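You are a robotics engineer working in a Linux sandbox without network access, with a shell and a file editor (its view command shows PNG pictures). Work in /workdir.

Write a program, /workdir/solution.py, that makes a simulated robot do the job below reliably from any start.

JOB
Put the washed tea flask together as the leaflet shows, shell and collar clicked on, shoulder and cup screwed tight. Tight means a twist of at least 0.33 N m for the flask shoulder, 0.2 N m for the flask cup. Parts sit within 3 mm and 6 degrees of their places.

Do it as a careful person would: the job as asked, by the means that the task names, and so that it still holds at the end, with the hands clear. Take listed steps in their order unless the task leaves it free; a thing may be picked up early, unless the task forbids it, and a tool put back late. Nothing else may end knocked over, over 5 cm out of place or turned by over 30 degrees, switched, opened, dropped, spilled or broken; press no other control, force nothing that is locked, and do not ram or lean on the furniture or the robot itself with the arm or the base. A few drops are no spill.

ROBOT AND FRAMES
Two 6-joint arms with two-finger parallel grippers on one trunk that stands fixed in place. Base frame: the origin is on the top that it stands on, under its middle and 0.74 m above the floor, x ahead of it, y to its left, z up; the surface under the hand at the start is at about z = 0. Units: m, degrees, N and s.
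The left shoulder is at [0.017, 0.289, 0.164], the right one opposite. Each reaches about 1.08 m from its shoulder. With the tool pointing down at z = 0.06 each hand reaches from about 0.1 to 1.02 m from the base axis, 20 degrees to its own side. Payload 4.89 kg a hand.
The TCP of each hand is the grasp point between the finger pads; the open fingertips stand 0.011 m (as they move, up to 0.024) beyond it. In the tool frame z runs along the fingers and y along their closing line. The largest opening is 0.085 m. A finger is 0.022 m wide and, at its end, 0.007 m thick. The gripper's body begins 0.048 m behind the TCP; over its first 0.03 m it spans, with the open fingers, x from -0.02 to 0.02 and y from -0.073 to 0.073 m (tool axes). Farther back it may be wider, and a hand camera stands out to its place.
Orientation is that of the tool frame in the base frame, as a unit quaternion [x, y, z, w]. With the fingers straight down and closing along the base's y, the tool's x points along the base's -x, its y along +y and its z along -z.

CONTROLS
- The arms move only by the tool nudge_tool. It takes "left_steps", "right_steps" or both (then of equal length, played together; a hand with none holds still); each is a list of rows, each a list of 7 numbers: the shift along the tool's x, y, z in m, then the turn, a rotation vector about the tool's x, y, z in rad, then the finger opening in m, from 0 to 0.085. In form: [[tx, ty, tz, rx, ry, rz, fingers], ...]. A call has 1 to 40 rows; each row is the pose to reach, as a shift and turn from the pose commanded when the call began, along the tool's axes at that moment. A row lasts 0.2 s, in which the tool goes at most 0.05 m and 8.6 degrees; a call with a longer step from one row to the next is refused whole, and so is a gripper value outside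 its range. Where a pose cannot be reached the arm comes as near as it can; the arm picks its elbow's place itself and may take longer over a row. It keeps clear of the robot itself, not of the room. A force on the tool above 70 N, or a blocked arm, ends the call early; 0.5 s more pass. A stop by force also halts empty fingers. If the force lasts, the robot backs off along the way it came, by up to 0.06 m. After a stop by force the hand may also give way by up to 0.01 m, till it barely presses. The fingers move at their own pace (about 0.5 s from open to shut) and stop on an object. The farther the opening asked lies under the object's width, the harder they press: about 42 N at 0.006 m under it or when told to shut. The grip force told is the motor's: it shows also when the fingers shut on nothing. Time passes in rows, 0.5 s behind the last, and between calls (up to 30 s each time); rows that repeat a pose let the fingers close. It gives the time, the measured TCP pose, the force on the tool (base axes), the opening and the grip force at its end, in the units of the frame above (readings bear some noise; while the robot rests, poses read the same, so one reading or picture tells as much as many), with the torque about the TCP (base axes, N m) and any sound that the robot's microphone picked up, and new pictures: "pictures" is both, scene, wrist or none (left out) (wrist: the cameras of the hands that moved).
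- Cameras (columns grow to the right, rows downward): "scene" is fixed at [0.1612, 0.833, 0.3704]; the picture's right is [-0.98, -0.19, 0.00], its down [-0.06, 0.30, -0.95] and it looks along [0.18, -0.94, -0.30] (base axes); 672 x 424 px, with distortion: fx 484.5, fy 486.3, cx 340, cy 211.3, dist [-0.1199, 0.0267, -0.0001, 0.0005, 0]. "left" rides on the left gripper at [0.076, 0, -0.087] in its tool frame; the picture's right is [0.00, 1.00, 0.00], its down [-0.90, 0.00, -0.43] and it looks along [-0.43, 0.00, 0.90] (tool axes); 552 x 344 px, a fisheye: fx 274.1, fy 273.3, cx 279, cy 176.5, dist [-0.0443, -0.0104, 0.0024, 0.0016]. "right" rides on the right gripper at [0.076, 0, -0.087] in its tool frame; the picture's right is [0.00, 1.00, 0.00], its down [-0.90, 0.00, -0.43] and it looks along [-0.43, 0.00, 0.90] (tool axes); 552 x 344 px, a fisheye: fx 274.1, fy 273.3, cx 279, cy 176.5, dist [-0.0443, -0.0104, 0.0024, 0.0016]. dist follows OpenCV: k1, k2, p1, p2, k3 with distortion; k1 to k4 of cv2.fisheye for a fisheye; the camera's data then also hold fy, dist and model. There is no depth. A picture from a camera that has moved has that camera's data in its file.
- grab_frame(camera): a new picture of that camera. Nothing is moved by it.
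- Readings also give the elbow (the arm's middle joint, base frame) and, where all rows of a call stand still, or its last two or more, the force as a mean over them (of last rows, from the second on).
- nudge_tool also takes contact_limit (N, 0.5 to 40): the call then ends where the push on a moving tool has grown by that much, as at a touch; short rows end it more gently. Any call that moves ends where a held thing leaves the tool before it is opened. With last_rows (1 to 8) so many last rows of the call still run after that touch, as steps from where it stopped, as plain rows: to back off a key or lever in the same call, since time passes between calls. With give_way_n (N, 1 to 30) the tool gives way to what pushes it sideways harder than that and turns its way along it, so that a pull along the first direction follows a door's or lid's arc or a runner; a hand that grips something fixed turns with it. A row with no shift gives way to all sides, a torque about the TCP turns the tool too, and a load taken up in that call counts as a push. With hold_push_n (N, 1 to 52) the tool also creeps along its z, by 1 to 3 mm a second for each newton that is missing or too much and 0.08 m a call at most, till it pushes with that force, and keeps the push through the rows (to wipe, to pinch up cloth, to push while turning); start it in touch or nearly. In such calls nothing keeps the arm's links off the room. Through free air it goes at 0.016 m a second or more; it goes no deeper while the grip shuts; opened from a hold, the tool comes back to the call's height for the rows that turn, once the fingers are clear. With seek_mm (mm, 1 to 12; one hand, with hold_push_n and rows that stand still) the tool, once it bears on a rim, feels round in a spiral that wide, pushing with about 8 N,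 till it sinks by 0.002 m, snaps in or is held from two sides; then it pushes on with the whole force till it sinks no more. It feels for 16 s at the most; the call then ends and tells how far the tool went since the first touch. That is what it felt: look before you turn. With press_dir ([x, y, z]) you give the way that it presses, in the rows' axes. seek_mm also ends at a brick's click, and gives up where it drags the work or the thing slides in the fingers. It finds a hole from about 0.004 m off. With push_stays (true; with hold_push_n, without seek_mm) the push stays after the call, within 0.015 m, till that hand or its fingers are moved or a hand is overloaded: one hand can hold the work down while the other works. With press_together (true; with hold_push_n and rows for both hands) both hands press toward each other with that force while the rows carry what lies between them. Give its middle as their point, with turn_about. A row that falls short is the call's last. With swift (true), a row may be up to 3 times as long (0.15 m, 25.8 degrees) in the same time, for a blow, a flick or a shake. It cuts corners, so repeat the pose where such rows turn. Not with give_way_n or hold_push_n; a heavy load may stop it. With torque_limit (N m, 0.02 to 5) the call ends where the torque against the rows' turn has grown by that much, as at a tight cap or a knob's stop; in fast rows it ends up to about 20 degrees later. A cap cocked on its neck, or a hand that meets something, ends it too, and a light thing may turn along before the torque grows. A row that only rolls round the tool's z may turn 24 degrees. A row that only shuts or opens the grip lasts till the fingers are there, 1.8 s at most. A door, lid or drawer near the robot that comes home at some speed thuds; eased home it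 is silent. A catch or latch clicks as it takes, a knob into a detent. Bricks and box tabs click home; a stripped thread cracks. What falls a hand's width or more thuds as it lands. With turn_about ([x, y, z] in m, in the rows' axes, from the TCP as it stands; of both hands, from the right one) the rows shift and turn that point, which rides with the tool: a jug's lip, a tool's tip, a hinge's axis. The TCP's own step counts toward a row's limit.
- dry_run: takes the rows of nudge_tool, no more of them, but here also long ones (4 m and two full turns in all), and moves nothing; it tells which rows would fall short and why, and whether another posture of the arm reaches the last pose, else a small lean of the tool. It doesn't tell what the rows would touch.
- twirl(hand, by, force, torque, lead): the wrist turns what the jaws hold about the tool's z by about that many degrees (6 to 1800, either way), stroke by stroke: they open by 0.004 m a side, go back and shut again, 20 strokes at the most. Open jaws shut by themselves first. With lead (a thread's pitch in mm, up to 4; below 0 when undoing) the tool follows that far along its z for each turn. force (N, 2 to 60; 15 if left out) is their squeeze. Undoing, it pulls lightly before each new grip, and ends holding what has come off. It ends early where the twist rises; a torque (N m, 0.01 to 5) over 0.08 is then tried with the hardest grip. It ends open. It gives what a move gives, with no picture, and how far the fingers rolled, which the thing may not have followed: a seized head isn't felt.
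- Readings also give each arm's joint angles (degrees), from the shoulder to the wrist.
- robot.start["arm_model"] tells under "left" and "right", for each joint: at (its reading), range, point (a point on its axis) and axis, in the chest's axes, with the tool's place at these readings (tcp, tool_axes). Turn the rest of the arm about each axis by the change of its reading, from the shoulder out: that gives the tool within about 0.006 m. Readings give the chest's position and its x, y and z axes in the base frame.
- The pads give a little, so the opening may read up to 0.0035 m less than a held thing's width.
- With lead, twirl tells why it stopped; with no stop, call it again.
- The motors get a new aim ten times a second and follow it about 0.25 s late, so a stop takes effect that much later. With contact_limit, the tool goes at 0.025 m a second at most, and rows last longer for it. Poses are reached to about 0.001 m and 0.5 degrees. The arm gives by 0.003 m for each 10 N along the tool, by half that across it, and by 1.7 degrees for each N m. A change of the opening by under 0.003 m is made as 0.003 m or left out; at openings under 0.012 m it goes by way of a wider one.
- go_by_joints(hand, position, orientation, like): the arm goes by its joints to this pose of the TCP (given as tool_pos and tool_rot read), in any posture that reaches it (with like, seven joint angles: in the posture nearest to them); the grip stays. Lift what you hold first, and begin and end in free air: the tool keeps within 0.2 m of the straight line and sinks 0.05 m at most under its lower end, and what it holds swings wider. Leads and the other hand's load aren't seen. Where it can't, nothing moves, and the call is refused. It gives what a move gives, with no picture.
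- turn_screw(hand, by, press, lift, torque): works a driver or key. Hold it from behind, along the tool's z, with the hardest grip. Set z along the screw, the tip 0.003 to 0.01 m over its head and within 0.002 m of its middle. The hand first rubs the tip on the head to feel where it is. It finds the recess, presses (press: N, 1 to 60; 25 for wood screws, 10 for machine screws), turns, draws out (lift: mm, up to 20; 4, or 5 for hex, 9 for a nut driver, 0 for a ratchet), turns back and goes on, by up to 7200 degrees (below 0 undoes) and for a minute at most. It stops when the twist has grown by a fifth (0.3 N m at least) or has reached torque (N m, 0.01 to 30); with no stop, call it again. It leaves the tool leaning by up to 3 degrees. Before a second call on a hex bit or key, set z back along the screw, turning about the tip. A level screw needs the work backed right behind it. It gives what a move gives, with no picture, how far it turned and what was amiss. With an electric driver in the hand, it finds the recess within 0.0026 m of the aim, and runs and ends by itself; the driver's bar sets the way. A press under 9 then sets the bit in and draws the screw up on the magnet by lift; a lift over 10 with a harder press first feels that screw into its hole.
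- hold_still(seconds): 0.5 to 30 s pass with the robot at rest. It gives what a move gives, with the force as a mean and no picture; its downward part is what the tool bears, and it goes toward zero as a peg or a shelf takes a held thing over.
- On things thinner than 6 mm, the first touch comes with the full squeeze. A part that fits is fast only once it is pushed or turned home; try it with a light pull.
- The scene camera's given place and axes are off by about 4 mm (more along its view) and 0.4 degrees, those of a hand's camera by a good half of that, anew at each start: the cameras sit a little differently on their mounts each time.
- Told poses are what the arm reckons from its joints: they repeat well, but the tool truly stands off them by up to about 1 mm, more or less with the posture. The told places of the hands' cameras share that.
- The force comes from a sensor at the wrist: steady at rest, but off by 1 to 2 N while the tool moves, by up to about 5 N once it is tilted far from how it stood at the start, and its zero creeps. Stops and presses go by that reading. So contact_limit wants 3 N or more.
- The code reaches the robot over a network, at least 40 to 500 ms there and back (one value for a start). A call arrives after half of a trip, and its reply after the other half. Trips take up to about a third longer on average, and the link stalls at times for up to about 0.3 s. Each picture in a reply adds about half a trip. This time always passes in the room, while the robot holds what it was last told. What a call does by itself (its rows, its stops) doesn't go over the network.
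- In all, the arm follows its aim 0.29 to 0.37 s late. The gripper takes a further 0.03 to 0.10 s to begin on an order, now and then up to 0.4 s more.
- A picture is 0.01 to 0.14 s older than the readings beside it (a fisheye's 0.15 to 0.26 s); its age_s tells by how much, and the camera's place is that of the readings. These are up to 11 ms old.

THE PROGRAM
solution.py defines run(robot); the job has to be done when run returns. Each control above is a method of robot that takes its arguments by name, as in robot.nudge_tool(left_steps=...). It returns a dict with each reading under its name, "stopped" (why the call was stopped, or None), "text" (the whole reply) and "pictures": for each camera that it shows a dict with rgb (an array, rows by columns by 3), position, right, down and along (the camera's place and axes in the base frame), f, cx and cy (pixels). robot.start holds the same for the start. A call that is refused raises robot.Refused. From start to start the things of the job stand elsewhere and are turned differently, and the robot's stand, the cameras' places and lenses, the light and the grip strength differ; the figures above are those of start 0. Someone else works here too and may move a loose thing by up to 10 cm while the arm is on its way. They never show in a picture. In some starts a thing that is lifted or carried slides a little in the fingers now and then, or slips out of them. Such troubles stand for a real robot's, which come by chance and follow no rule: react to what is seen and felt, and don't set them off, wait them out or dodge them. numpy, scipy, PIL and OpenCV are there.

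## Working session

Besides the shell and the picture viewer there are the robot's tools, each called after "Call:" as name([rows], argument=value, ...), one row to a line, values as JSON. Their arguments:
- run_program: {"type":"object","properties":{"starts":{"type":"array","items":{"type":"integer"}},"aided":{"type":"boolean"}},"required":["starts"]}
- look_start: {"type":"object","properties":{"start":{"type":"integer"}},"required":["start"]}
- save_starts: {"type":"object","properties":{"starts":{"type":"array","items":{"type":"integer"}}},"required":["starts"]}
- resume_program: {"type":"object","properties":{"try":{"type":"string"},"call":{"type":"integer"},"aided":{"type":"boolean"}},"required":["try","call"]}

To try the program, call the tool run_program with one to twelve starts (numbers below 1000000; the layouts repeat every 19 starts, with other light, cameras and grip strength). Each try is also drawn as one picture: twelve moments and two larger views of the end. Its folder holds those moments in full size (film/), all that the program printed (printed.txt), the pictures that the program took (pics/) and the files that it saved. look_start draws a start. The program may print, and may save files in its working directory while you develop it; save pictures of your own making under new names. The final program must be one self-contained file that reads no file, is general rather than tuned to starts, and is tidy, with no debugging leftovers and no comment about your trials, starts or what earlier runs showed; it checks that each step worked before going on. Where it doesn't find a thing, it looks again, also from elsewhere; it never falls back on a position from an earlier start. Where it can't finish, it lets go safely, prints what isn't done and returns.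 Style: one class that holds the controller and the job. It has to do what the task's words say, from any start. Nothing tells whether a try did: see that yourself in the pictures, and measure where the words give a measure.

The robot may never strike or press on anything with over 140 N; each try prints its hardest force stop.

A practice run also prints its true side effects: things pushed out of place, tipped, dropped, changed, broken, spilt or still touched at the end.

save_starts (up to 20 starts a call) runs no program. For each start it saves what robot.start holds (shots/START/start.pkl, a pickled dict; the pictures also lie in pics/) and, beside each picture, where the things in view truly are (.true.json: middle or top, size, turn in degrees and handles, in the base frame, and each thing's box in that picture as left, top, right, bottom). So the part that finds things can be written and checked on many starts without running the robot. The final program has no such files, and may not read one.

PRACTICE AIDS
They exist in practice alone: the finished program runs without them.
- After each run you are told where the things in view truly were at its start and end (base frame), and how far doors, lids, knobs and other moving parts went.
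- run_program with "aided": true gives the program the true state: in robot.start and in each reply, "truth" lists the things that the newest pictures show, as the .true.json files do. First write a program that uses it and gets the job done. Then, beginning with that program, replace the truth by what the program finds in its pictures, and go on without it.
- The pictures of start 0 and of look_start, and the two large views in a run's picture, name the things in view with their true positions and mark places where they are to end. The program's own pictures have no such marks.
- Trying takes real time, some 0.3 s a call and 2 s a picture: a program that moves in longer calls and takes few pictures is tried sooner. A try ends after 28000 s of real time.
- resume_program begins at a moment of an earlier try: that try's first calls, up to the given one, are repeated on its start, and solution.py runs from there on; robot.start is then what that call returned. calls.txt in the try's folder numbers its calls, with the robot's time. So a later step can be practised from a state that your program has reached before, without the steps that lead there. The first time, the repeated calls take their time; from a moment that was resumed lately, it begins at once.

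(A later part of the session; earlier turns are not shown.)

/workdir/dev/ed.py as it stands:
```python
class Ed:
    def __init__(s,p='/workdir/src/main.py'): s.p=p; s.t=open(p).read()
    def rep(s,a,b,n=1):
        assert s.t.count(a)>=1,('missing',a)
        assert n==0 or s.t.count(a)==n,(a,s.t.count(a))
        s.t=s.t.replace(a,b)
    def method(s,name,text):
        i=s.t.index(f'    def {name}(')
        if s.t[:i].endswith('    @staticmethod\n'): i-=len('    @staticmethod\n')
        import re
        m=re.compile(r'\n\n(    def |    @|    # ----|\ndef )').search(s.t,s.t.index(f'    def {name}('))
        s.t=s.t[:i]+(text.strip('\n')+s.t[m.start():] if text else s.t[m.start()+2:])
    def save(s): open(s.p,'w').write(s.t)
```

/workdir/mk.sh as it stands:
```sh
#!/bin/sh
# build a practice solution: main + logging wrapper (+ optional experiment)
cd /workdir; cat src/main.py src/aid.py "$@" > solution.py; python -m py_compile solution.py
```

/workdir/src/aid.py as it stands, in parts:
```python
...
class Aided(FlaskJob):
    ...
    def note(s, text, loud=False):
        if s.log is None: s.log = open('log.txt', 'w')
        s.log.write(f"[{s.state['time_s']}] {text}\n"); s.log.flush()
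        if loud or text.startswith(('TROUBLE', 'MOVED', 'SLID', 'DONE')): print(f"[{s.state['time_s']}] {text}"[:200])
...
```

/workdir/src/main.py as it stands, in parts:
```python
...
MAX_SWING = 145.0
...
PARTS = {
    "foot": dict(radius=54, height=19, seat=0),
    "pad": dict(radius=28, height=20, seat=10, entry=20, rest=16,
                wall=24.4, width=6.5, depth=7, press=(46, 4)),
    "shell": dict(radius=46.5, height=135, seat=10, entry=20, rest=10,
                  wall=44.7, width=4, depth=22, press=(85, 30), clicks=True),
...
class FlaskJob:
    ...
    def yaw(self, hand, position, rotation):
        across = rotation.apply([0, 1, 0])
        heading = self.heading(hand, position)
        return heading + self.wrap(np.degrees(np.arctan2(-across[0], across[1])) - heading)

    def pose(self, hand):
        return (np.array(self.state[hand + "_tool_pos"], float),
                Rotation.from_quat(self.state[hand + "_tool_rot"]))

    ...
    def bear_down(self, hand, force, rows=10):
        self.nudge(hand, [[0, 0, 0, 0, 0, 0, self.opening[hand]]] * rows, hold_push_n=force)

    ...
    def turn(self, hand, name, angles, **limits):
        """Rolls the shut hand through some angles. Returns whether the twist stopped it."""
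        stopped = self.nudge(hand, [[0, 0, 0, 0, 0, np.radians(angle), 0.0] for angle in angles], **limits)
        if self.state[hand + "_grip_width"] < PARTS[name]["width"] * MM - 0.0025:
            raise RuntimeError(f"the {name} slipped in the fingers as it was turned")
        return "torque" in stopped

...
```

Call:
run_program(starts=[139,140,141,142,143,144,145,146,147,148,149,150])

```text
start 139: the program ran to its end; ended at 1190 s after 638 calls; force stops 0; side effects: none; picture: runs/048_start139/film.png
truly, at the start (base frame, m): flask foot middle [0.336, 0.054, 0.01], turned -90.0 degrees; liner pad middle [0.325, 0.189, 0.014], turned -40.0 degrees; flask liner middle [0.472, 0.059, 0.093], turned -87.0 degrees; neck seal middle [0.474, 0.44, 0.01], turned 173.0 degrees; tea strainer middle [0.294, 0.448, 0.035], turned -26.0 degrees; flask cork middle [0.367, 0.309, 0.02], turned -42.0 degrees; flask shell middle [0.462, -0.107, 0.072], turned -136.0 degrees; flask shoulder middle [0.315, -0.09, 0.039], turned -90.0 degrees; pouring collar middle [0.3, -0.205, 0.012], turned -90.0 degrees; flask cup middle [0.431, -0.298, 0.039], turned 121.0 degrees; tea flask leaflet middle [0.685, 0.07, 0.133], turned -90.0 degrees; grey draining tray middle [0.4, -0.175, 0.006], turned -90.0 degrees; grey draining tray middle [0.394, 0.311, 0.007], turned -89.0 degrees
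truly, at the end (base frame, m): flask foot middle [0.338, 0.056, 0.01], turned -92.0 degrees; flask liner middle [0.338, 0.056, 0.112], turned -93.0 degrees; tea strainer middle [0.338, 0.055, 0.193], turned -32.0 degrees; flask cork middle [0.338, 0.055, 0.223], turned -37.0 degrees; flask shell middle [0.316, 0.057, 0.078], turned 178.0 degrees; flask shoulder middle [0.338, 0.056, 0.17], turned -124.0 degrees; pouring collar middle [0.338, 0.056, 0.201], turned -78.0 degrees; flask cup middle [0.338, 0.056, 0.213], turned -46.0 degrees; grey draining tray middle [0.394, 0.311, 0.007], turned -89.0 degrees; grey draining tray middle [0.4, -0.175, 0.006], turned -90.0 degrees
Trying again because the pad slipped out of the fingers.
The shoulder is screwed on with 0.57 N m.
The cup is screwed on with 0.34 N m.
The flask is put together.

start 140: the program ran to its end; ended at 1013 s after 579 calls; force stops 0; side effects: none; picture: runs/048_start140/film.png
truly, at the start (base frame, m): flask foot middle [0.354, -0.024, 0.01], turned -92.0 degrees; liner pad middle [0.27, 0.11, 0.014], turned -79.0 degrees; flask liner middle [0.503, -0.04, 0.093], turned 113.0 degrees; neck seal middle [0.366, 0.346, 0.01], turned -83.0 degrees; tea strainer middle [0.445, 0.338, 0.035], turned 26.0 degrees; flask cork middle [0.323, 0.232, 0.02], turned -42.0 degrees; flask shell middle [0.434, -0.25, 0.072], turned -99.0 degrees; flask shoulder middle [0.305, -0.199, 0.039], turned -99.0 degrees; pouring collar middle [0.273, -0.31, 0.012], turned -99.0 degrees; flask cup middle [0.441, -0.407, 0.039], turned 70.0 degrees; tea flask leaflet middle [0.69, -0.037, 0.133], turned -90.0 degrees; grey draining tray middle [0.377, -0.296, 0.006], turned -99.0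 degrees; grey draining tray middle [0.4, 0.215, 0.007], turned -90.0 degrees
truly, at the end (base frame, m): flask foot middle [0.356, -0.025, 0.01], turned -92.0 degrees; flask liner middle [0.355, -0.025, 0.112], turned 118.0 degrees; tea strainer middle [0.355, -0.026, 0.193], turned 18.0 degrees; flask cork middle [0.355, -0.026, 0.223], turned -37.0 degrees; flask shell middle [0.335, -0.024, 0.078], turned 178.0 degrees; flask shoulder middle [0.356, -0.025, 0.17], turned -86.0 degrees; pouring collar middle [0.356, -0.025, 0.202], turned -126.0 degrees; flask cup middle [0.356, -0.025, 0.213], turned -102.0 degrees; grey draining tray middle [0.377, -0.296, 0.006], turned -99.0 degrees; grey draining tray middle [0.4, 0.215, 0.007], turned -90.0 degrees; purple towel middle [0.345, 0.638, 0.015], its own corners [[0.396, 0.599, 0.001], [0.367, 0.691, 0.001], [0.263, 0.729, 0.002], [0.305, 0.483, 0.012]], 44% lying open
The shoulder is screwed on with 0.50 N m.
The cup is screwed on with 0.30 N m.
The flask is put together.

start 141: the program ran to its end; ended at 1165 s after 611 calls; force stops 0; side effects: none; picture: runs/048_start141/film.png
truly, at the start (base frame, m): flask foot middle [0.34, -0.083, 0.01], turned -88.0 degrees; liner pad middle [0.314, 0.036, 0.014], turned 25.0 degrees; flask liner middle [0.415, 0.13, 0.097], turned 125.0 degrees; neck seal middle [0.314, 0.139, 0.01], turned 81.0 degrees; tea strainer middle [0.472, 0.234, 0.035], turned 158.0 degrees; flask cork middle [0.412, 0.257, 0.02], turned -106.0 degrees; flask shell middle [0.432, -0.276, 0.072], turned -87.0 degrees; flask shoulder middle [0.295, -0.253, 0.039], turned -87.0 degrees; pouring collar middle [0.287, -0.368, 0.012], turned -87.0 degrees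; flask cup middle [0.396, -0.402, 0.039], turned -49.0 degrees; tea flask leaflet middle [0.693, -0.077, 0.133], turned -91.0 degrees; grey draining tray middle [0.385, -0.332, 0.006], turned -87.0 degrees; grey draining tray middle [0.4, 0.165, 0.007], turned -90.0 degrees
truly, at the end (base frame, m): flask foot middle [0.345, -0.083, 0.01], turned -134.0 degrees; flask liner middle [0.345, -0.083, 0.112], turned 73.0 degrees; tea strainer middle [0.345, -0.083, 0.193], turned 156.0 degrees; flask cork middle [0.345, -0.083, 0.223], turned -116.0 degrees; flask shell middle [0.33, -0.069, 0.078], turned 136.0 degrees; flask shoulder middle [0.345, -0.083, 0.17], turned -127.0 degrees; pouring collar middle [0.345, -0.083, 0.202], turned -107.0 degrees; flask cup middle [0.345, -0.083, 0.213], turned 129.0 degrees; grey draining tray middle [0.385, -0.332, 0.006], turned -87.0 degrees; grey draining tray middle [0.4, 0.165, 0.007], turned -90.0 degrees; purple towel middle [0.345, 0.588, 0.015], its own corners [[0.396, 0.549, 0.001], [0.368, 0.641, 0.001], [0.264, 0.679, 0.002], [0.306, 0.432, 0.012]], 44% lying open
The shoulder is screwed on with 0.48 N m.
The cup is screwed on with 0.35 N m.
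The flask is put together.

start 142: the program ran to its end; ended at 1055 s after 621 calls; force stops 0; side effects: none; picture: runs/048_start142/film.png
truly, at the start (base frame, m): flask foot middle [0.301, 0.031, 0.01], turned -88.0 degrees; liner pad middle [0.341, 0.163, 0.014], turned -165.0 degrees; flask liner middle [0.435, -0.015, 0.093], turned -1.0 degrees; neck seal middle [0.301, 0.306, 0.01], turned -94.0 degrees; tea strainer middle [0.439, 0.25, 0.035], turned 89.0 degrees; flask cork middle [0.339, 0.379, 0.02], turned -99.0 degrees; flask shell middle [0.444, -0.165, 0.072], turned 70.0 degrees; flask shoulder middle [0.267, -0.173, 0.039], turned -90.0 degrees; pouring collar middle [0.252, -0.288, 0.012], turned -90.0 degrees; flask cup middle [0.406, -0.346, 0.039], turned -78.0 degrees; tea flask leaflet middle [0.688, 0.063, 0.133], turned -87.0 degrees; grey draining tray middle [0.39, 0.267, 0.007], turned -89.0 degrees; grey draining tray middle [0.352, -0.258, 0.006], turned -90.0 degrees
truly, at the end (base frame, m): flask foot middle [0.303, 0.033, 0.01], turned -93.0 degrees; flask liner middle [0.303, 0.033, 0.112], turned -8.0 degrees; tea strainer middle [0.303, 0.033, 0.193], turned 83.0 degrees; flask cork middle [0.303, 0.034, 0.223], turned -106.0 degrees; flask shell middle [0.282, 0.033, 0.078], turned 179.0 degrees; flask shoulder middle [0.303, 0.033, 0.17], turned -92.0 degrees; pouring collar middle [0.303, 0.033, 0.202], turned -125.0 degrees; flask cup middle [0.303, 0.033, 0.213], turned 115.0 degrees; grey draining tray middle [0.39, 0.267, 0.007], turned -89.0 degrees; grey draining tray middle [0.352, -0.258, 0.006], turned -90.0 degrees
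The shoulder is screwed on with 0.48 N m.
The cup is screwed on with 0.30 N m.
The flask is put together.

start 143: the program ran to its end; ended at 1040 s after 572 calls; force stops 0; side effects: none; picture: runs/048_start143/film.png
truly, at the start (base frame, m): flask foot middle [0.318, 0.003, 0.01], turned -79.0 degrees; liner pad middle [0.224, 0.175, 0.014], turned 175.0 degrees; flask liner middle [0.415, 0.144, 0.097], turned -125.0 degrees; neck seal middle [0.329, 0.246, 0.01], turned -52.0 degrees; tea strainer middle [0.369, 0.399, 0.035], turned -132.0 degrees; flask cork middle [0.253, 0.391, 0.02], turned 98.0 degrees; flask shell middle [0.385, -0.183, 0.072], turned 156.0 degrees; flask shoulder middle [0.221, -0.159, 0.039], turned -91.0 degrees; pouring collar middle [0.203, -0.274, 0.012], turned -91.0 degrees; flask cup middle [0.296, -0.354, 0.039], turned -179.0 degrees; tea flask leaflet middle [0.641, 0.003, 0.133], turned -88.0 degrees; grey draining tray middle [0.304, -0.246, 0.006], turned -91.0 degrees; grey draining tray middle [0.35, 0.265, 0.007], turned -90.0 degrees
truly, at the end (base frame, m): flask foot middle [0.319, 0.003, 0.01], turned -78.0 degrees; flask liner middle [0.319, 0.003, 0.112], turned -132.0 degrees; tea strainer middle [0.319, 0.003, 0.193], turned -127.0 degrees; flask cork middle [0.319, 0.003, 0.223], turned 106.0 degrees; flask shell middle [0.298, 0.002, 0.078], turned -178.0 degrees; flask shoulder middle [0.319, 0.003, 0.17], turned -81.0 degrees; pouring collar middle [0.319, 0.003, 0.202], turned -166.0 degrees; flask cup middle [0.319, 0.003, 0.213], turned 9.0 degrees; grey draining tray middle [0.35, 0.265, 0.007], turned -90.0 degrees; grey draining tray middle [0.304, -0.246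, 0.006], turned -91.0 degrees
The shoulder is screwed on with 0.50 N m.
The cup is screwed on with 0.30 N m.
The flask is put together.

start 144: the program ran to its end; ended at 1220 s after 612 calls; force stops 0; side effects: none; picture: runs/048_start144/film.png
truly, at the start (base frame, m): flask foot middle [0.297, -0.034, 0.01], turned -86.0 degrees; liner pad middle [0.261, 0.085, 0.014], turned 38.0 degrees; flask liner middle [0.47, -0.019, 0.093], turned -167.0 degrees; neck seal middle [0.26, 0.27, 0.01], turned 104.0 degrees; tea strainer middle [0.331, 0.278, 0.035], turned -12.0 degrees; flask cork middle [0.436, 0.22, 0.02], turned 138.0 degrees; flask shell middle [0.428, -0.164, 0.072], turned 98.0 degrees; flask shoulder middle [0.239, -0.206, 0.039], turned -86.0 degrees; pouring collar middle [0.232, -0.322, 0.012], turned -86.0 degrees; flask cup middle [0.357, -0.367, 0.039], turned -77.0 degrees; tea flask leaflet middle [0.644, -0.051, 0.133], turned -90.0 degrees; grey draining tray middle [0.338, 0.207, 0.007], turned -88.0 degrees; grey draining tray middle [0.33, -0.285, 0.006], turned -86.0 degrees
truly, at the end (base frame, m): flask foot middle [0.299, -0.033, 0.01], turned -88.0 degrees; flask liner middle [0.299, -0.033, 0.112], turned -166.0 degrees; tea strainer middle [0.299, -0.032, 0.193], turned -23.0 degrees; flask cork middle [0.299, -0.032, 0.223], turned 135.0 degrees; flask shell middle [0.278, -0.033, 0.078], turned -180.0 degrees; flask shoulder middle [0.299, -0.033, 0.17], turned -83.0 degrees; pouring collar middle [0.299, -0.033, 0.202], turned -104.0 degrees; flask cup middle [0.299, -0.033, 0.213], turned 111.0 degrees; grey draining tray middle [0.33, -0.285, 0.006], turned -86.0 degrees; grey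 draining tray middle [0.338, 0.207, 0.007], turned -88.0 degrees
The shoulder is screwed on with 0.49 N m.
The cup is screwed on with 0.35 N m.
The flask is put together.

start 145: the program ran to its end; ended at 994 s after 577 calls; force stops 0; side effects: none; picture: runs/048_start145/film.png
truly, at the start (base frame, m): flask foot middle [0.36, -0.072, 0.01], turned -95.0 degrees; liner pad middle [0.289, 0.057, 0.014], turned -135.0 degrees; flask liner middle [0.504, -0.072, 0.093], turned -170.0 degrees; neck seal middle [0.342, 0.15, 0.01], turned -90.0 degrees; tea strainer middle [0.357, 0.24, 0.035], turned 35.0 degrees; flask cork middle [0.288, 0.24, 0.02], turned 149.0 degrees; flask shell middle [0.424, -0.287, 0.072], turned -98.0 degrees; flask shoulder middle [0.294, -0.239, 0.039], turned -98.0 degrees; pouring collar middle [0.264, -0.351, 0.012], turned -98.0 degrees; flask cup middle [0.38, -0.45, 0.039], turned 63.0 degrees; tea flask leaflet middle [0.685, -0.08, 0.133], turned -90.0 degrees; grey draining tray middle [0.4, 0.165, 0.007], turned -90.0 degrees; grey draining tray middle [0.367, -0.334, 0.006], turned -98.0 degrees
truly, at the end (base frame, m): flask foot middle [0.362, -0.07, 0.01], turned -97.0 degrees; flask liner middle [0.363, -0.07, 0.112], turned -167.0 degrees; tea strainer middle [0.362, -0.07, 0.193], turned 35.0 degrees; flask cork middle [0.362, -0.07, 0.223], turned 142.0 degrees; flask shell middle [0.341, -0.07, 0.078], turned 180.0 degrees; flask shoulder middle [0.362, -0.07, 0.17], turned -84.0 degrees; pouring collar middle [0.362, -0.07, 0.202], turned -118.0 degrees; flask cup middle [0.362, -0.07, 0.213], turned -105.0 degrees; grey draining tray middle [0.367, -0.334, 0.006], turned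 -98.0 degrees; grey draining tray middle [0.4, 0.165, 0.007], turned -90.0 degrees; purple towel middle [0.345, 0.588, 0.015], its own corners [[0.396, 0.549, 0.001], [0.368, 0.641, 0.001], [0.264, 0.679, 0.002], [0.306, 0.432, 0.012]], 44% lying open
The shoulder is screwed on with 0.51 N m.
The cup is screwed on with 0.33 N m.
The flask is put together.

start 146: the program ran to its end; ended at 1302 s after 631 calls; force stops 0; side effects: none; picture: runs/048_start146/film.png
truly, at the start (base frame, m): flask foot middle [0.295, 0.02, 0.01], turned -90.0 degrees; liner pad middle [0.26, 0.165, 0.014], turned -90.0 degrees; flask liner middle [0.35, 0.146, 0.097], turned -109.0 degrees; neck seal middle [0.378, 0.342, 0.01], turned 112.0 degrees; tea strainer middle [0.296, 0.33, 0.035], turned 25.0 degrees; flask cork middle [0.341, 0.27, 0.02], turned 1.0 degrees; flask shell middle [0.4, -0.171, 0.072], turned -90.0 degrees; flask shoulder middle [0.265, -0.14, 0.039], turned -90.0 degrees; pouring collar middle [0.25, -0.255, 0.012], turned -90.0 degrees; flask cup middle [0.325, -0.347, 0.039], turned -112.0 degrees; grey draining tray middle [0.35, 0.265, 0.007], turned -90.0 degrees; tea flask leaflet middle [0.647, 0.019, 0.133], turned -89.0 degrees; grey draining tray middle [0.35, -0.225, 0.006], turned -90.0 degrees
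truly, at the end (base frame, m): flask foot middle [0.297, 0.019, 0.01], turned -94.0 degrees; flask liner middle [0.297, 0.018, 0.112], turned -115.0 degrees; tea strainer middle [0.297, 0.018, 0.193], turned 30.0 degrees; flask cork middle [0.297, 0.018, 0.223], turned -1.0 degrees; flask shell middle [0.275, 0.021, 0.078], turned 175.0 degrees; flask shoulder middle [0.297, 0.019, 0.17], turned -79.0 degrees; pouring collar middle [0.297, 0.019, 0.202], turned -71.0 degrees; flask cup middle [0.297, 0.019, 0.213], turned 76.0 degrees; grey draining tray middle [0.35, 0.265, 0.007], turned -90.0 degrees; grey draining tray middle [0.35, -0.225, 0.006], turned -90.0 degrees
Trying again because the pad is no longer where it was.
The shoulder is screwed on with 0.50 N m.
The cup is screwed on with 0.30 N m.
The flask is put together.

start 147: the program ran to its end; ended at 1221 s after 583 calls; force stops 0; side effects: none; picture: runs/048_start147/film.png
truly, at the start (base frame, m): flask foot middle [0.345, 0.063, 0.01], turned -64.0 degrees; liner pad middle [0.296, 0.223, 0.014], turned 47.0 degrees; flask liner middle [0.481, 0.196, 0.097], turned 163.0 degrees; neck seal middle [0.386, 0.331, 0.01], turned 66.0 degrees; tea strainer middle [0.439, 0.416, 0.035], turned -172.0 degrees; flask cork middle [0.302, 0.453, 0.02], turned -85.0 degrees; flask shell middle [0.406, -0.138, 0.072], turned 110.0 degrees; flask shoulder middle [0.27, -0.115, 0.039], turned -95.0 degrees; pouring collar middle [0.246, -0.228, 0.012], turned -95.0 degrees; flask cup middle [0.436, -0.293, 0.039], turned -95.0 degrees; grey draining tray middle [0.4, 0.315, 0.007], turned -90.0 degrees; grey draining tray middle [0.348, -0.207, 0.006], turned -95.0 degrees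; tea flask leaflet middle [0.684, 0.068, 0.133], turned -91.0 degrees
truly, at the end (base frame, m): flask foot middle [0.347, 0.066, 0.01], turned -70.0 degrees; flask liner middle [0.348, 0.066, 0.112], turned 155.0 degrees; tea strainer middle [0.348, 0.066, 0.193], turned -173.0 degrees; flask cork middle [0.347, 0.067, 0.223], turned -80.0 degrees; flask shell middle [0.326, 0.069, 0.078], turned 170.0 degrees; flask shoulder middle [0.347, 0.066, 0.17], turned -86.0 degrees; pouring collar middle [0.347, 0.066, 0.202], turned -97.0 degrees; flask cup middle [0.347, 0.066, 0.213], turned 89.0 degrees; grey draining tray middle [0.4, 0.315, 0.007], turned -90.0 degrees; grey draining tray middle [0.348, -0.207, 0.006], turned -95.0 degrees
The shoulder is screwed on with 0.49 N m.
The cup is screwed on with 0.30 N m.
The flask is put together.

start 148: the program ran to its end; ended at 1179 s after 626 calls; force stops 0; side effects: none; picture: runs/048_start148/film.png
truly, at the start (base frame, m): flask foot middle [0.304, -0.085, 0.01], turned 8.0 degrees; liner pad middle [0.31, 0.065, 0.014], turned -90.0 degrees; flask liner middle [0.409, 0.038, 0.097], turned -4.0 degrees; neck seal middle [0.394, 0.285, 0.01], turned 27.0 degrees; tea strainer middle [0.46, 0.256, 0.035], turned -23.0 degrees; flask cork middle [0.503, 0.182, 0.02], turned -58.0 degrees; flask shell middle [0.409, -0.311, 0.072], turned -91.0 degrees; flask shoulder middle [0.275, -0.278, 0.039], turned -91.0 degrees; pouring collar middle [0.258, -0.393, 0.012], turned -91.0 degrees; flask cup middle [0.374, -0.436, 0.039], turned 50.0 degrees; tea flask leaflet middle [0.686, -0.101, 0.133], turned -90.0 degrees; grey draining tray middle [0.359, -0.365, 0.006],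 turned -91.0 degrees; grey draining tray middle [0.4, 0.165, 0.007], turned -90.0 degrees
truly, at the end (base frame, m): flask foot middle [0.304, -0.086, 0.01], turned 12.0 degrees; flask liner middle [0.304, -0.086, 0.112], turned -2.0 degrees; tea strainer middle [0.304, -0.086, 0.193], turned -15.0 degrees; flask cork middle [0.304, -0.087, 0.223], turned -57.0 degrees; flask shell middle [0.283, -0.086, 0.078], turned 179.0 degrees; flask shoulder middle [0.304, -0.086, 0.17], turned -81.0 degrees; pouring collar middle [0.304, -0.086, 0.202], turned -99.0 degrees; flask cup middle [0.304, -0.086, 0.213], turned -119.0 degrees; grey draining tray middle [0.359, -0.365, 0.006], turned -91.0 degrees; grey draining tray middle [0.4, 0.165, 0.007], turned -90.0 degrees; purple towel middle [0.345, 0.588, 0.015], its own corners [[0.396, 0.549, 0.001], [0.367, 0.641, 0.001], [0.263, 0.679, 0.002], [0.306, 0.433, 0.012]], 44% lying open
Trying again because the pad is no longer where it was.
The shoulder is screwed on with 0.52 N m.
The cup is screwed on with 0.34 N m.
The flask is put together.

start 149: the program ran to its end; ended at 1092 s after 646 calls; force stops 0; side effects: none; picture: runs/048_start149/film.png
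truly, at the start (base frame, m): flask foot middle [0.361, 0.03, 0.01], turned -93.0 degrees; liner pad middle [0.272, 0.174, 0.014], turned -90.0 degrees; flask liner middle [0.489, 0.008, 0.093], turned 167.0 degrees; neck seal middle [0.306, 0.396, 0.01], turned 20.0 degrees; tea strainer middle [0.312, 0.254, 0.035], turned -136.0 degrees; flask cork middle [0.497, 0.254, 0.02], turned -8.0 degrees; flask shell middle [0.415, -0.181, 0.072], turned 142.0 degrees; flask shoulder middle [0.265, -0.145, 0.039], turned -96.0 degrees; pouring collar middle [0.238, -0.258, 0.012], turned -96.0 degrees; flask cup middle [0.408, -0.358, 0.039], turned -175.0 degrees; tea flask leaflet middle [0.686, 0.046, 0.133], turned -89.0 degrees; grey draining tray middle [0.4, 0.265, 0.007], turned -90.0 degrees; grey draining tray middle [0.341, -0.238, 0.006], turned -96.0 degrees
truly, at the end (base frame, m): flask foot middle [0.362, 0.029, 0.01], turned -99.0 degrees; flask liner middle [0.362, 0.03, 0.112], turned 160.0 degrees; tea strainer middle [0.362, 0.03, 0.193], turned -134.0 degrees; flask cork middle [0.362, 0.029, 0.223], turned 1.0 degrees; flask shell middle [0.341, 0.03, 0.078], turned 177.0 degrees; flask shoulder middle [0.362, 0.029, 0.17], turned -87.0 degrees; pouring collar middle [0.362, 0.029, 0.202], turned -141.0 degrees; flask cup middle [0.362, 0.029, 0.213], turned 17.0 degrees; grey draining tray middle [0.4, 0.265, 0.007], turned -90.0 degrees; grey draining tray middle [0.341, -0.238, 0.006], turned -96.0 degrees
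The shoulder is screwed on with 0.50 N m.
Trying again because the cork is no longer where it was.
The cup is screwed on with 0.31 N m.
The flask is put together.

start 150: the program ran to its end; ended at 1128 s after 571 calls; force stops 0; side effects: none; picture: runs/048_start150/film.png
truly, at the start (base frame, m): flask foot middle [0.389, -0.094, 0.01], turned -93.0 degrees; liner pad middle [0.343, 0.072, 0.014], turned 89.0 degrees; flask liner middle [0.505, 0.044, 0.097], turned -58.0 degrees; neck seal middle [0.375, 0.296, 0.01], turned 174.0 degrees; tea strainer middle [0.44, 0.261, 0.035], turned -111.0 degrees; flask cork middle [0.489, 0.173, 0.02], turned 178.0 degrees; flask shell middle [0.458, -0.257, 0.072], turned -136.0 degrees; flask shoulder middle [0.298, -0.246, 0.039], turned -92.0 degrees; pouring collar middle [0.278, -0.36, 0.012], turned -92.0 degrees; flask cup middle [0.425, -0.416, 0.039], turned 44.0 degrees; tea flask leaflet middle [0.685, -0.139, 0.133], turned -90.0 degrees; grey draining tray middle [0.4, 0.165, 0.007], turned -90.0 degrees; grey draining tray middle [0.38, -0.334, 0.006], turned -92.0 degrees
truly, at the end (base frame, m): flask foot middle [0.391, -0.097, 0.01], turned -97.0 degrees; flask liner middle [0.39, -0.097, 0.112], turned -72.0 degrees; tea strainer middle [0.391, -0.097, 0.193], turned -119.0 degrees; flask cork middle [0.39, -0.097, 0.223], turned 176.0 degrees; flask shell middle [0.37, -0.096, 0.078], turned 177.0 degrees; flask shoulder middle [0.391, -0.097, 0.17], turned -95.0 degrees; pouring collar middle [0.391, -0.097, 0.202], turned -108.0 degrees; flask cup middle [0.391, -0.097, 0.213], turned -134.0 degrees; grey draining tray middle [0.38, -0.334, 0.006], turned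 -92.0 degrees; grey draining tray middle [0.4, 0.165, 0.007], turned -90.0 degrees; purple towel middle [0.345, 0.588, 0.015], its own corners [[0.396, 0.549, 0.001], [0.367, 0.641, 0.001], [0.263, 0.679, 0.002], [0.306, 0.433, 0.012]], 44% lying open; tea flask leaflet middle [0.685, -0.139, 0.133], turned -90.0 degrees
The shoulder is screwed on with 0.49 N m.
The cup is screwed on with 0.32 N m.
The flask is put together.
```

View /workdir/runs/048_start141/film.png

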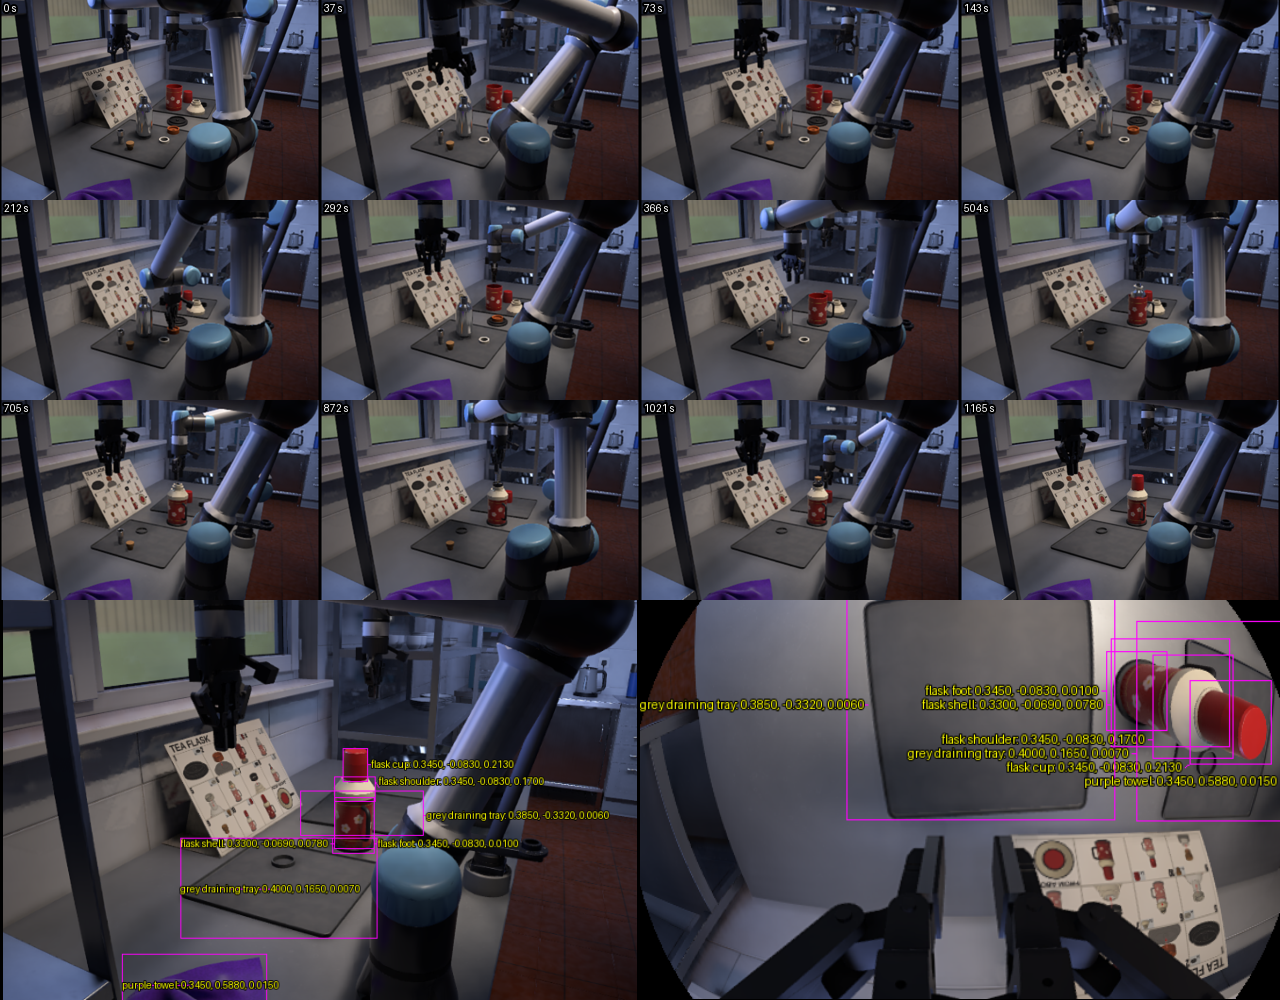

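```bash
cd /workdir; cp solution.py src/final_v4.py; ls runs/048_start141 runs/048_start141/film; ls runs/048_start141/pics | wc -l; du -sh runs; df -h . | tail -1
```

```text
runs/048_start141:
calls.txt
film
film.png
pics
printed.txt
solution.py

runs/048_start141/film:
00_0s.png
01_37s.png
02_73s.png
03_143s.png
04_212s.png
05_292s.png
06_366s.png
07_504s.png
08_705s.png
09_872s.png
10_1021s.png
11_1165s.png
206
3.5G	runs
/dev/vda        252G  4.9G   77G   6% /
```

```bash
cd /workdir; ls view | head -50; python - <<'E'
import re
for s in (141,147,142):
    L=[l.split() for l in open(f'runs/048_start{s}/calls.txt')]
    # runs of consecutive nudge calls
    out=[];n=0
    for i,l in enumerate(L):
        if l[3]=='nudge_tool': n+=1
        else:
            if n>15: out.append((i,n))
            n=0
    print(s,out)
E
```

```text
a.png
b.png
m.png
m1.png
sc0.png
sc1.png
sc2.png
sc3.png
141 [(183, 17), (368, 33), (424, 17), (476, 16), (529, 17)]
147 [(146, 18), (248, 17), (348, 33), (400, 16), (452, 16), (504, 16)]
142 [(192, 17), (296, 16), (381, 34), (437, 17), (489, 16), (542, 16)]
```

```bash
cd /workdir; ls runs | head -8; ls runs/003*/pics 2>/dev/null | head; ls runs/00[1-2]*/ 2>/dev/null | head -20; ls pics | head; sed -n 560,611p runs/048_start141/calls.txt | awk '{printf "%s:%s ", $2, substr($4,1,1)}'
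```

```text
002_start1
003_start10
004_start10
005_start5
006_start5
007_start5
008_start6
009_start6
000_left.json
000_left.png
000_right.json
000_right.png
000_scene.json
000_scene.png
003_left.json
003_left.png
006_left.json
006_left.png
pics
1043.7:n 1044.9:h 1045.2:g 1047.7:n 1048.9:h 1049.2:g 1051.0:n 1052.3:n 1053.6:n 1057.3:n 1059.7:n 1061.2:n 1063.7:n 1064.0:d 1067.5:n 1068.7:h 1069.0:g 1069.5:d 1076.4:n 1077.6:h 1077.9:g 1080.8:n 1083.9:n 1089.2:n 1091.2:n 1092.9:n 1104.6:n 1105.9:n 1107.2:n 1108.7:n 1117.6:n 1119.7:n 1121.3:n 1131.6:n 1134.1:n 1135.6:n 1137.0:n 1138.5:n 1140.0:n 1141.5:n 1143.0:n 1144.3:n 1145.8:n 1148.5:n 1150.2:n 1151.5:n 1152.7:n 1154.0:n 1155.3:n 1158.5:n 1160.4:n 1164.5:n 
```

View /workdir/view/a.png

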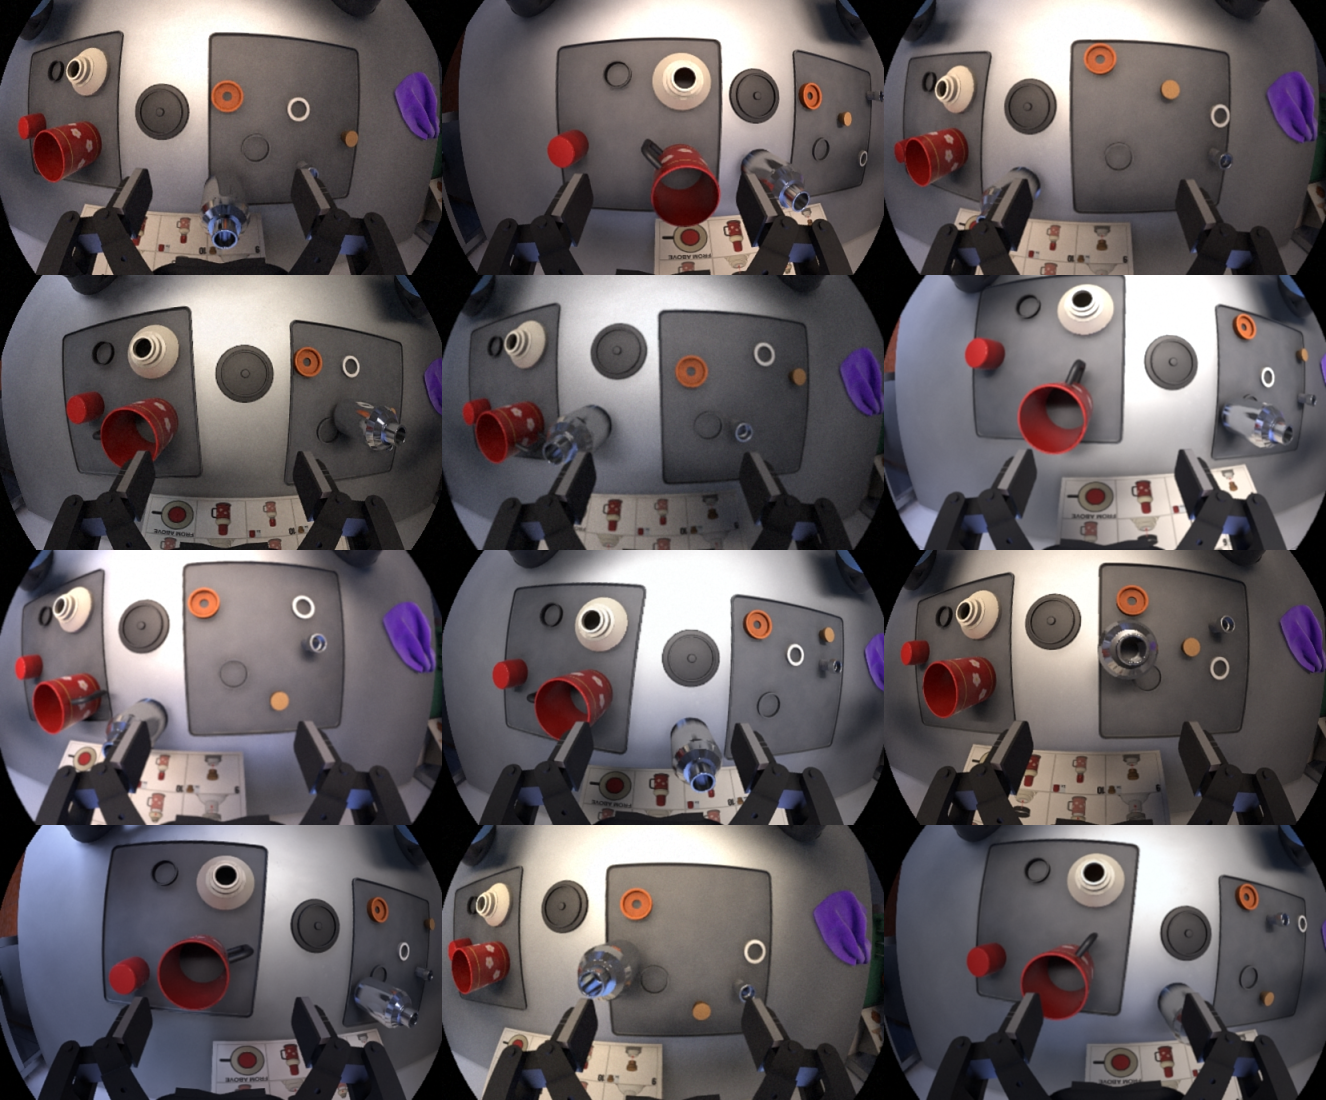

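```bash
cd /workdir; ls runs/002_start1/pics pics | grep png | tr '\n' ' '; python - <<'E'
import cv2,glob,numpy as np
fs=sorted(glob.glob('runs/002_start1/pics/*.png'))[3:9]
ims=[cv2.resize(cv2.imread(f),(552,344)) for f in fs]
while len(ims)<6: ims.append(ims[0]*0)
cv2.imwrite('view/m.png',np.vstack([np.hstack(ims[:3]),np.hstack(ims[3:])]))
print(fs)
E
```

```text
000_left.png 000_right.png 000_scene.png Traceback (most recent call last):
  File "<stdin>", line 4, in <module>
IndexError: list index out of range
```

View /workdir/view/m.png

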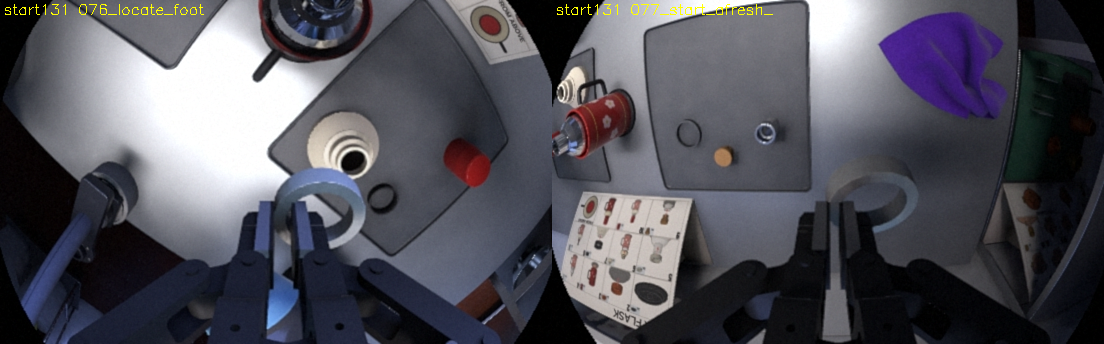

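```bash
cd /workdir; for d in runs/00[3-5]*; do echo $d $(ls $d | head -20 | tr '\n' ' ') $(ls $d/pics | grep png | head -12 | tr '\n' ' '); done; find . -iname '*leaf*' | head; ls -la view | head -12
```

```text
runs/003_start10 calls.txt film film.png pics printed.txt shot_001_leaf0.pkl shot_002_leaf1.pkl shot_003_leaf2.pkl shot_004_leaf3.pkl shot_005_leaf4.pkl shot_006_leaf5.pkl shot_007_leaf6.pkl solution.py 000_left.png 000_right.png 000_scene.png 003_left.png 006_left.png 008_left.png 010_left.png 013_left.png 015_left.png 017_left.png
runs/004_start10 calls.txt film film.png pics printed.txt shot_001_foot0.pkl shot_002_foot1.pkl shot_003_pad0.pkl shot_004_pad1.pkl shot_005_liner0.pkl shot_006_liner1.pkl shot_007_seal0.pkl shot_008_seal1.pkl shot_009_strainer0.pkl shot_010_strainer1.pkl shot_011_cork0.pkl shot_012_cork1.pkl shot_013_shell0.pkl shot_014_shell1.pkl shot_015_shoulder0.pkl 000_left.png 000_right.png 000_scene.png 005_left.png 010_left.png 015_left.png 020_left.png 025_left.png 029_left.png 034_left.png 039_left.png 044_left.png
runs/005_start5 calls.txt film film.png pics printed.txt shot_001_x.pkl shot_002_pad_own.pkl shot_003_pad_side0.pkl shot_004_pad_side1.pkl shot_005_x.pkl shot_006_liner_own.pkl shot_007_liner_side0.pkl shot_008_liner_side1.pkl shot_009_x.pkl shot_010_seal_own.pkl shot_011_seal_side0.pkl shot_012_seal_side1.pkl shot_013_x.pkl shot_014_strainer_own.pkl shot_015_strainer_side0.pkl 000_left.png 000_right.png 000_scene.png 007_left.png 015_left.png 020_right.png 022_right.png 035_left.png 043_left.png 048_right.png 050_right.png 062_left.png
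./runs/003_start10/shot_007_leaf6.pkl
./runs/003_start10/shot_005_leaf4.pkl
./runs/003_start10/shot_004_leaf3.pkl
./runs/003_start10/shot_001_leaf0.pkl
./runs/003_start10/shot_003_leaf2.pkl
./runs/003_start10/shot_006_leaf5.pkl
./runs/003_start10/shot_002_leaf1.pkl
total 12936
drwxr-xr-x  2 agent agent    4096 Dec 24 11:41 .
drwxr-xr-x 10 agent agent    4096 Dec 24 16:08 ..
-rw-r--r--  1 agent agent 2171499 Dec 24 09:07 a.png
-rw-r--r--  1 agent agent 1498368 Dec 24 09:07 b.png
-rw-r--r--  1 agent agent  568705 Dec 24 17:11 m.png
-rw-r--r--  1 agent agent 1052458 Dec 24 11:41 m1.png
-rw-r--r--  1 agent agent 2428162 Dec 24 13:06 sc0.png
-rw-r--r--  1 agent agent 2571283 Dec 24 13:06 sc1.png
-rw-r--r--  1 agent agent 2499284 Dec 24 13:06 sc2.png
-rw-r--r--  1 agent agent  438040 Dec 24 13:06 sc3.png
```

```bash
cd /workdir; python - <<'E'
import cv2,glob,numpy as np
fs=sorted(glob.glob('runs/003_start10/pics/*_left.png'))[1:8]
ims=[cv2.resize(cv2.imread(f)[::-1,::-1][:, 60:492],None,fx=1.15,fy=1.15,interpolation=cv2.INTER_CUBIC) for f in fs][:6]
cv2.imwrite('view/m.png',np.vstack([np.hstack(ims[:3]),np.hstack(ims[3:])]))
E
```

```text
(no output)
```

View /workdir/view/m.png

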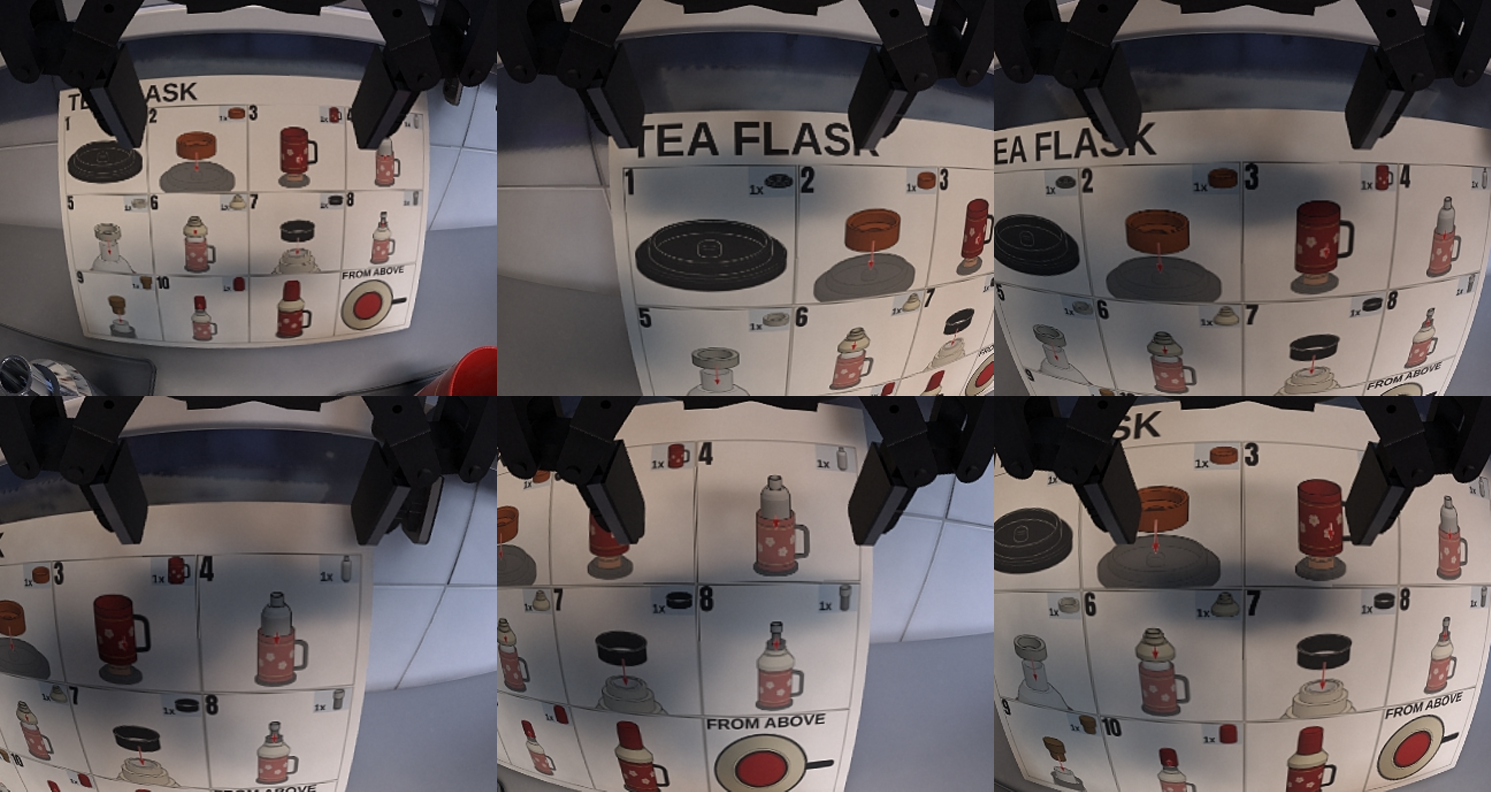

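```bash
cd /workdir; python - <<'E'
import sys; sys.path.insert(0,'dev')
from ed import Ed
e=Ed()
e.rep('twist=0.48, push=28','tight=0.33, push=28')
e.rep('twist=0.3, push=22','tight=0.2, push=22')
e.rep('''# opening and the force (N) that send it home; twist (N m) and push (N) screw it tight.''','''# opening and the force (N) that send it home. A screwed part is tight at a twist (N m), and a push (N)
# keeps the flask from turning along with it.''')
e.rep('''LOST = ''','''TWIST_AIM = 1.5
TWIST_ENOUGH = 1.25
LOST = ''')
e.method('turn_stroke','''
    def turn_stroke(self, hand, name, heading, zero):
        """Turns the gripped part as far as the wrist goes or till it is tight. Returns the greatest twist."""
        part = PARTS[name]
        self.bear_down(hand, 8, 4)
        room = self.yaw(hand, *self.pose(hand)) - heading + MAX_SWING
        stopped = self.turn(hand, name, [*np.linspace(0, room, 40)[1:], room], hold_push_n=8, torque_limit=0.13)
        twist = self.state[hand + "_torque"][2] - zero
        self.note(f"{name} ran: twist {twist:.2f} yaw {self.yaw(hand, *self.pose(hand)) - heading:.1f} z {1000 * self.pose(hand)[0][2]:.1f} {stopped}")
        if not stopped and twist < 0.12:
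            return twist
        self.bear_down(hand, part["push"], 8)
        for push in range(part["push"], part["push"] + 14):
            if twist >= TWIST_AIM * part["tight"] or self.yaw(hand, *self.pose(hand)) < heading - MAX_SWING - 10:
                break
            angle = 7 if twist < 0.12 else 3
            self.turn(hand, name, (angle / 2, angle, angle), hold_push_n=push)
            twist = max(twist, self.state[hand + "_torque"][2] - zero)
            self.note(f"{name} twist {self.state[hand + '_torque'][2] - zero:.2f} yaw {self.yaw(hand, *self.pose(hand)) - heading:.1f} at {np.round(1000 * self.pose(hand)[0], 1)} push {self.push(hand):.1f}")
        return twist
''')
e.rep('''            if twist >= part["twist"]:
                break
            now''','''            if twist >= TWIST_ENOUGH * part["tight"]:
                break
            now''')
e.rep('''        if twist < part["twist"]:''','''        if twist < TWIST_ENOUGH * part["tight"]:''')
e.rep('''(0 if "twist" in part else loose)''','''(0 if "tight" in part else loose)''')
e.rep('''if "twist" in PARTS[name]:''','''if "tight" in PARTS[name]:''')
e.save()
E
grep -n '"twist"' src/main.py; ./mk.sh; rm -rf runs/048*/pics runs/04[0-6]*/pics
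```

```text
(no output)
```

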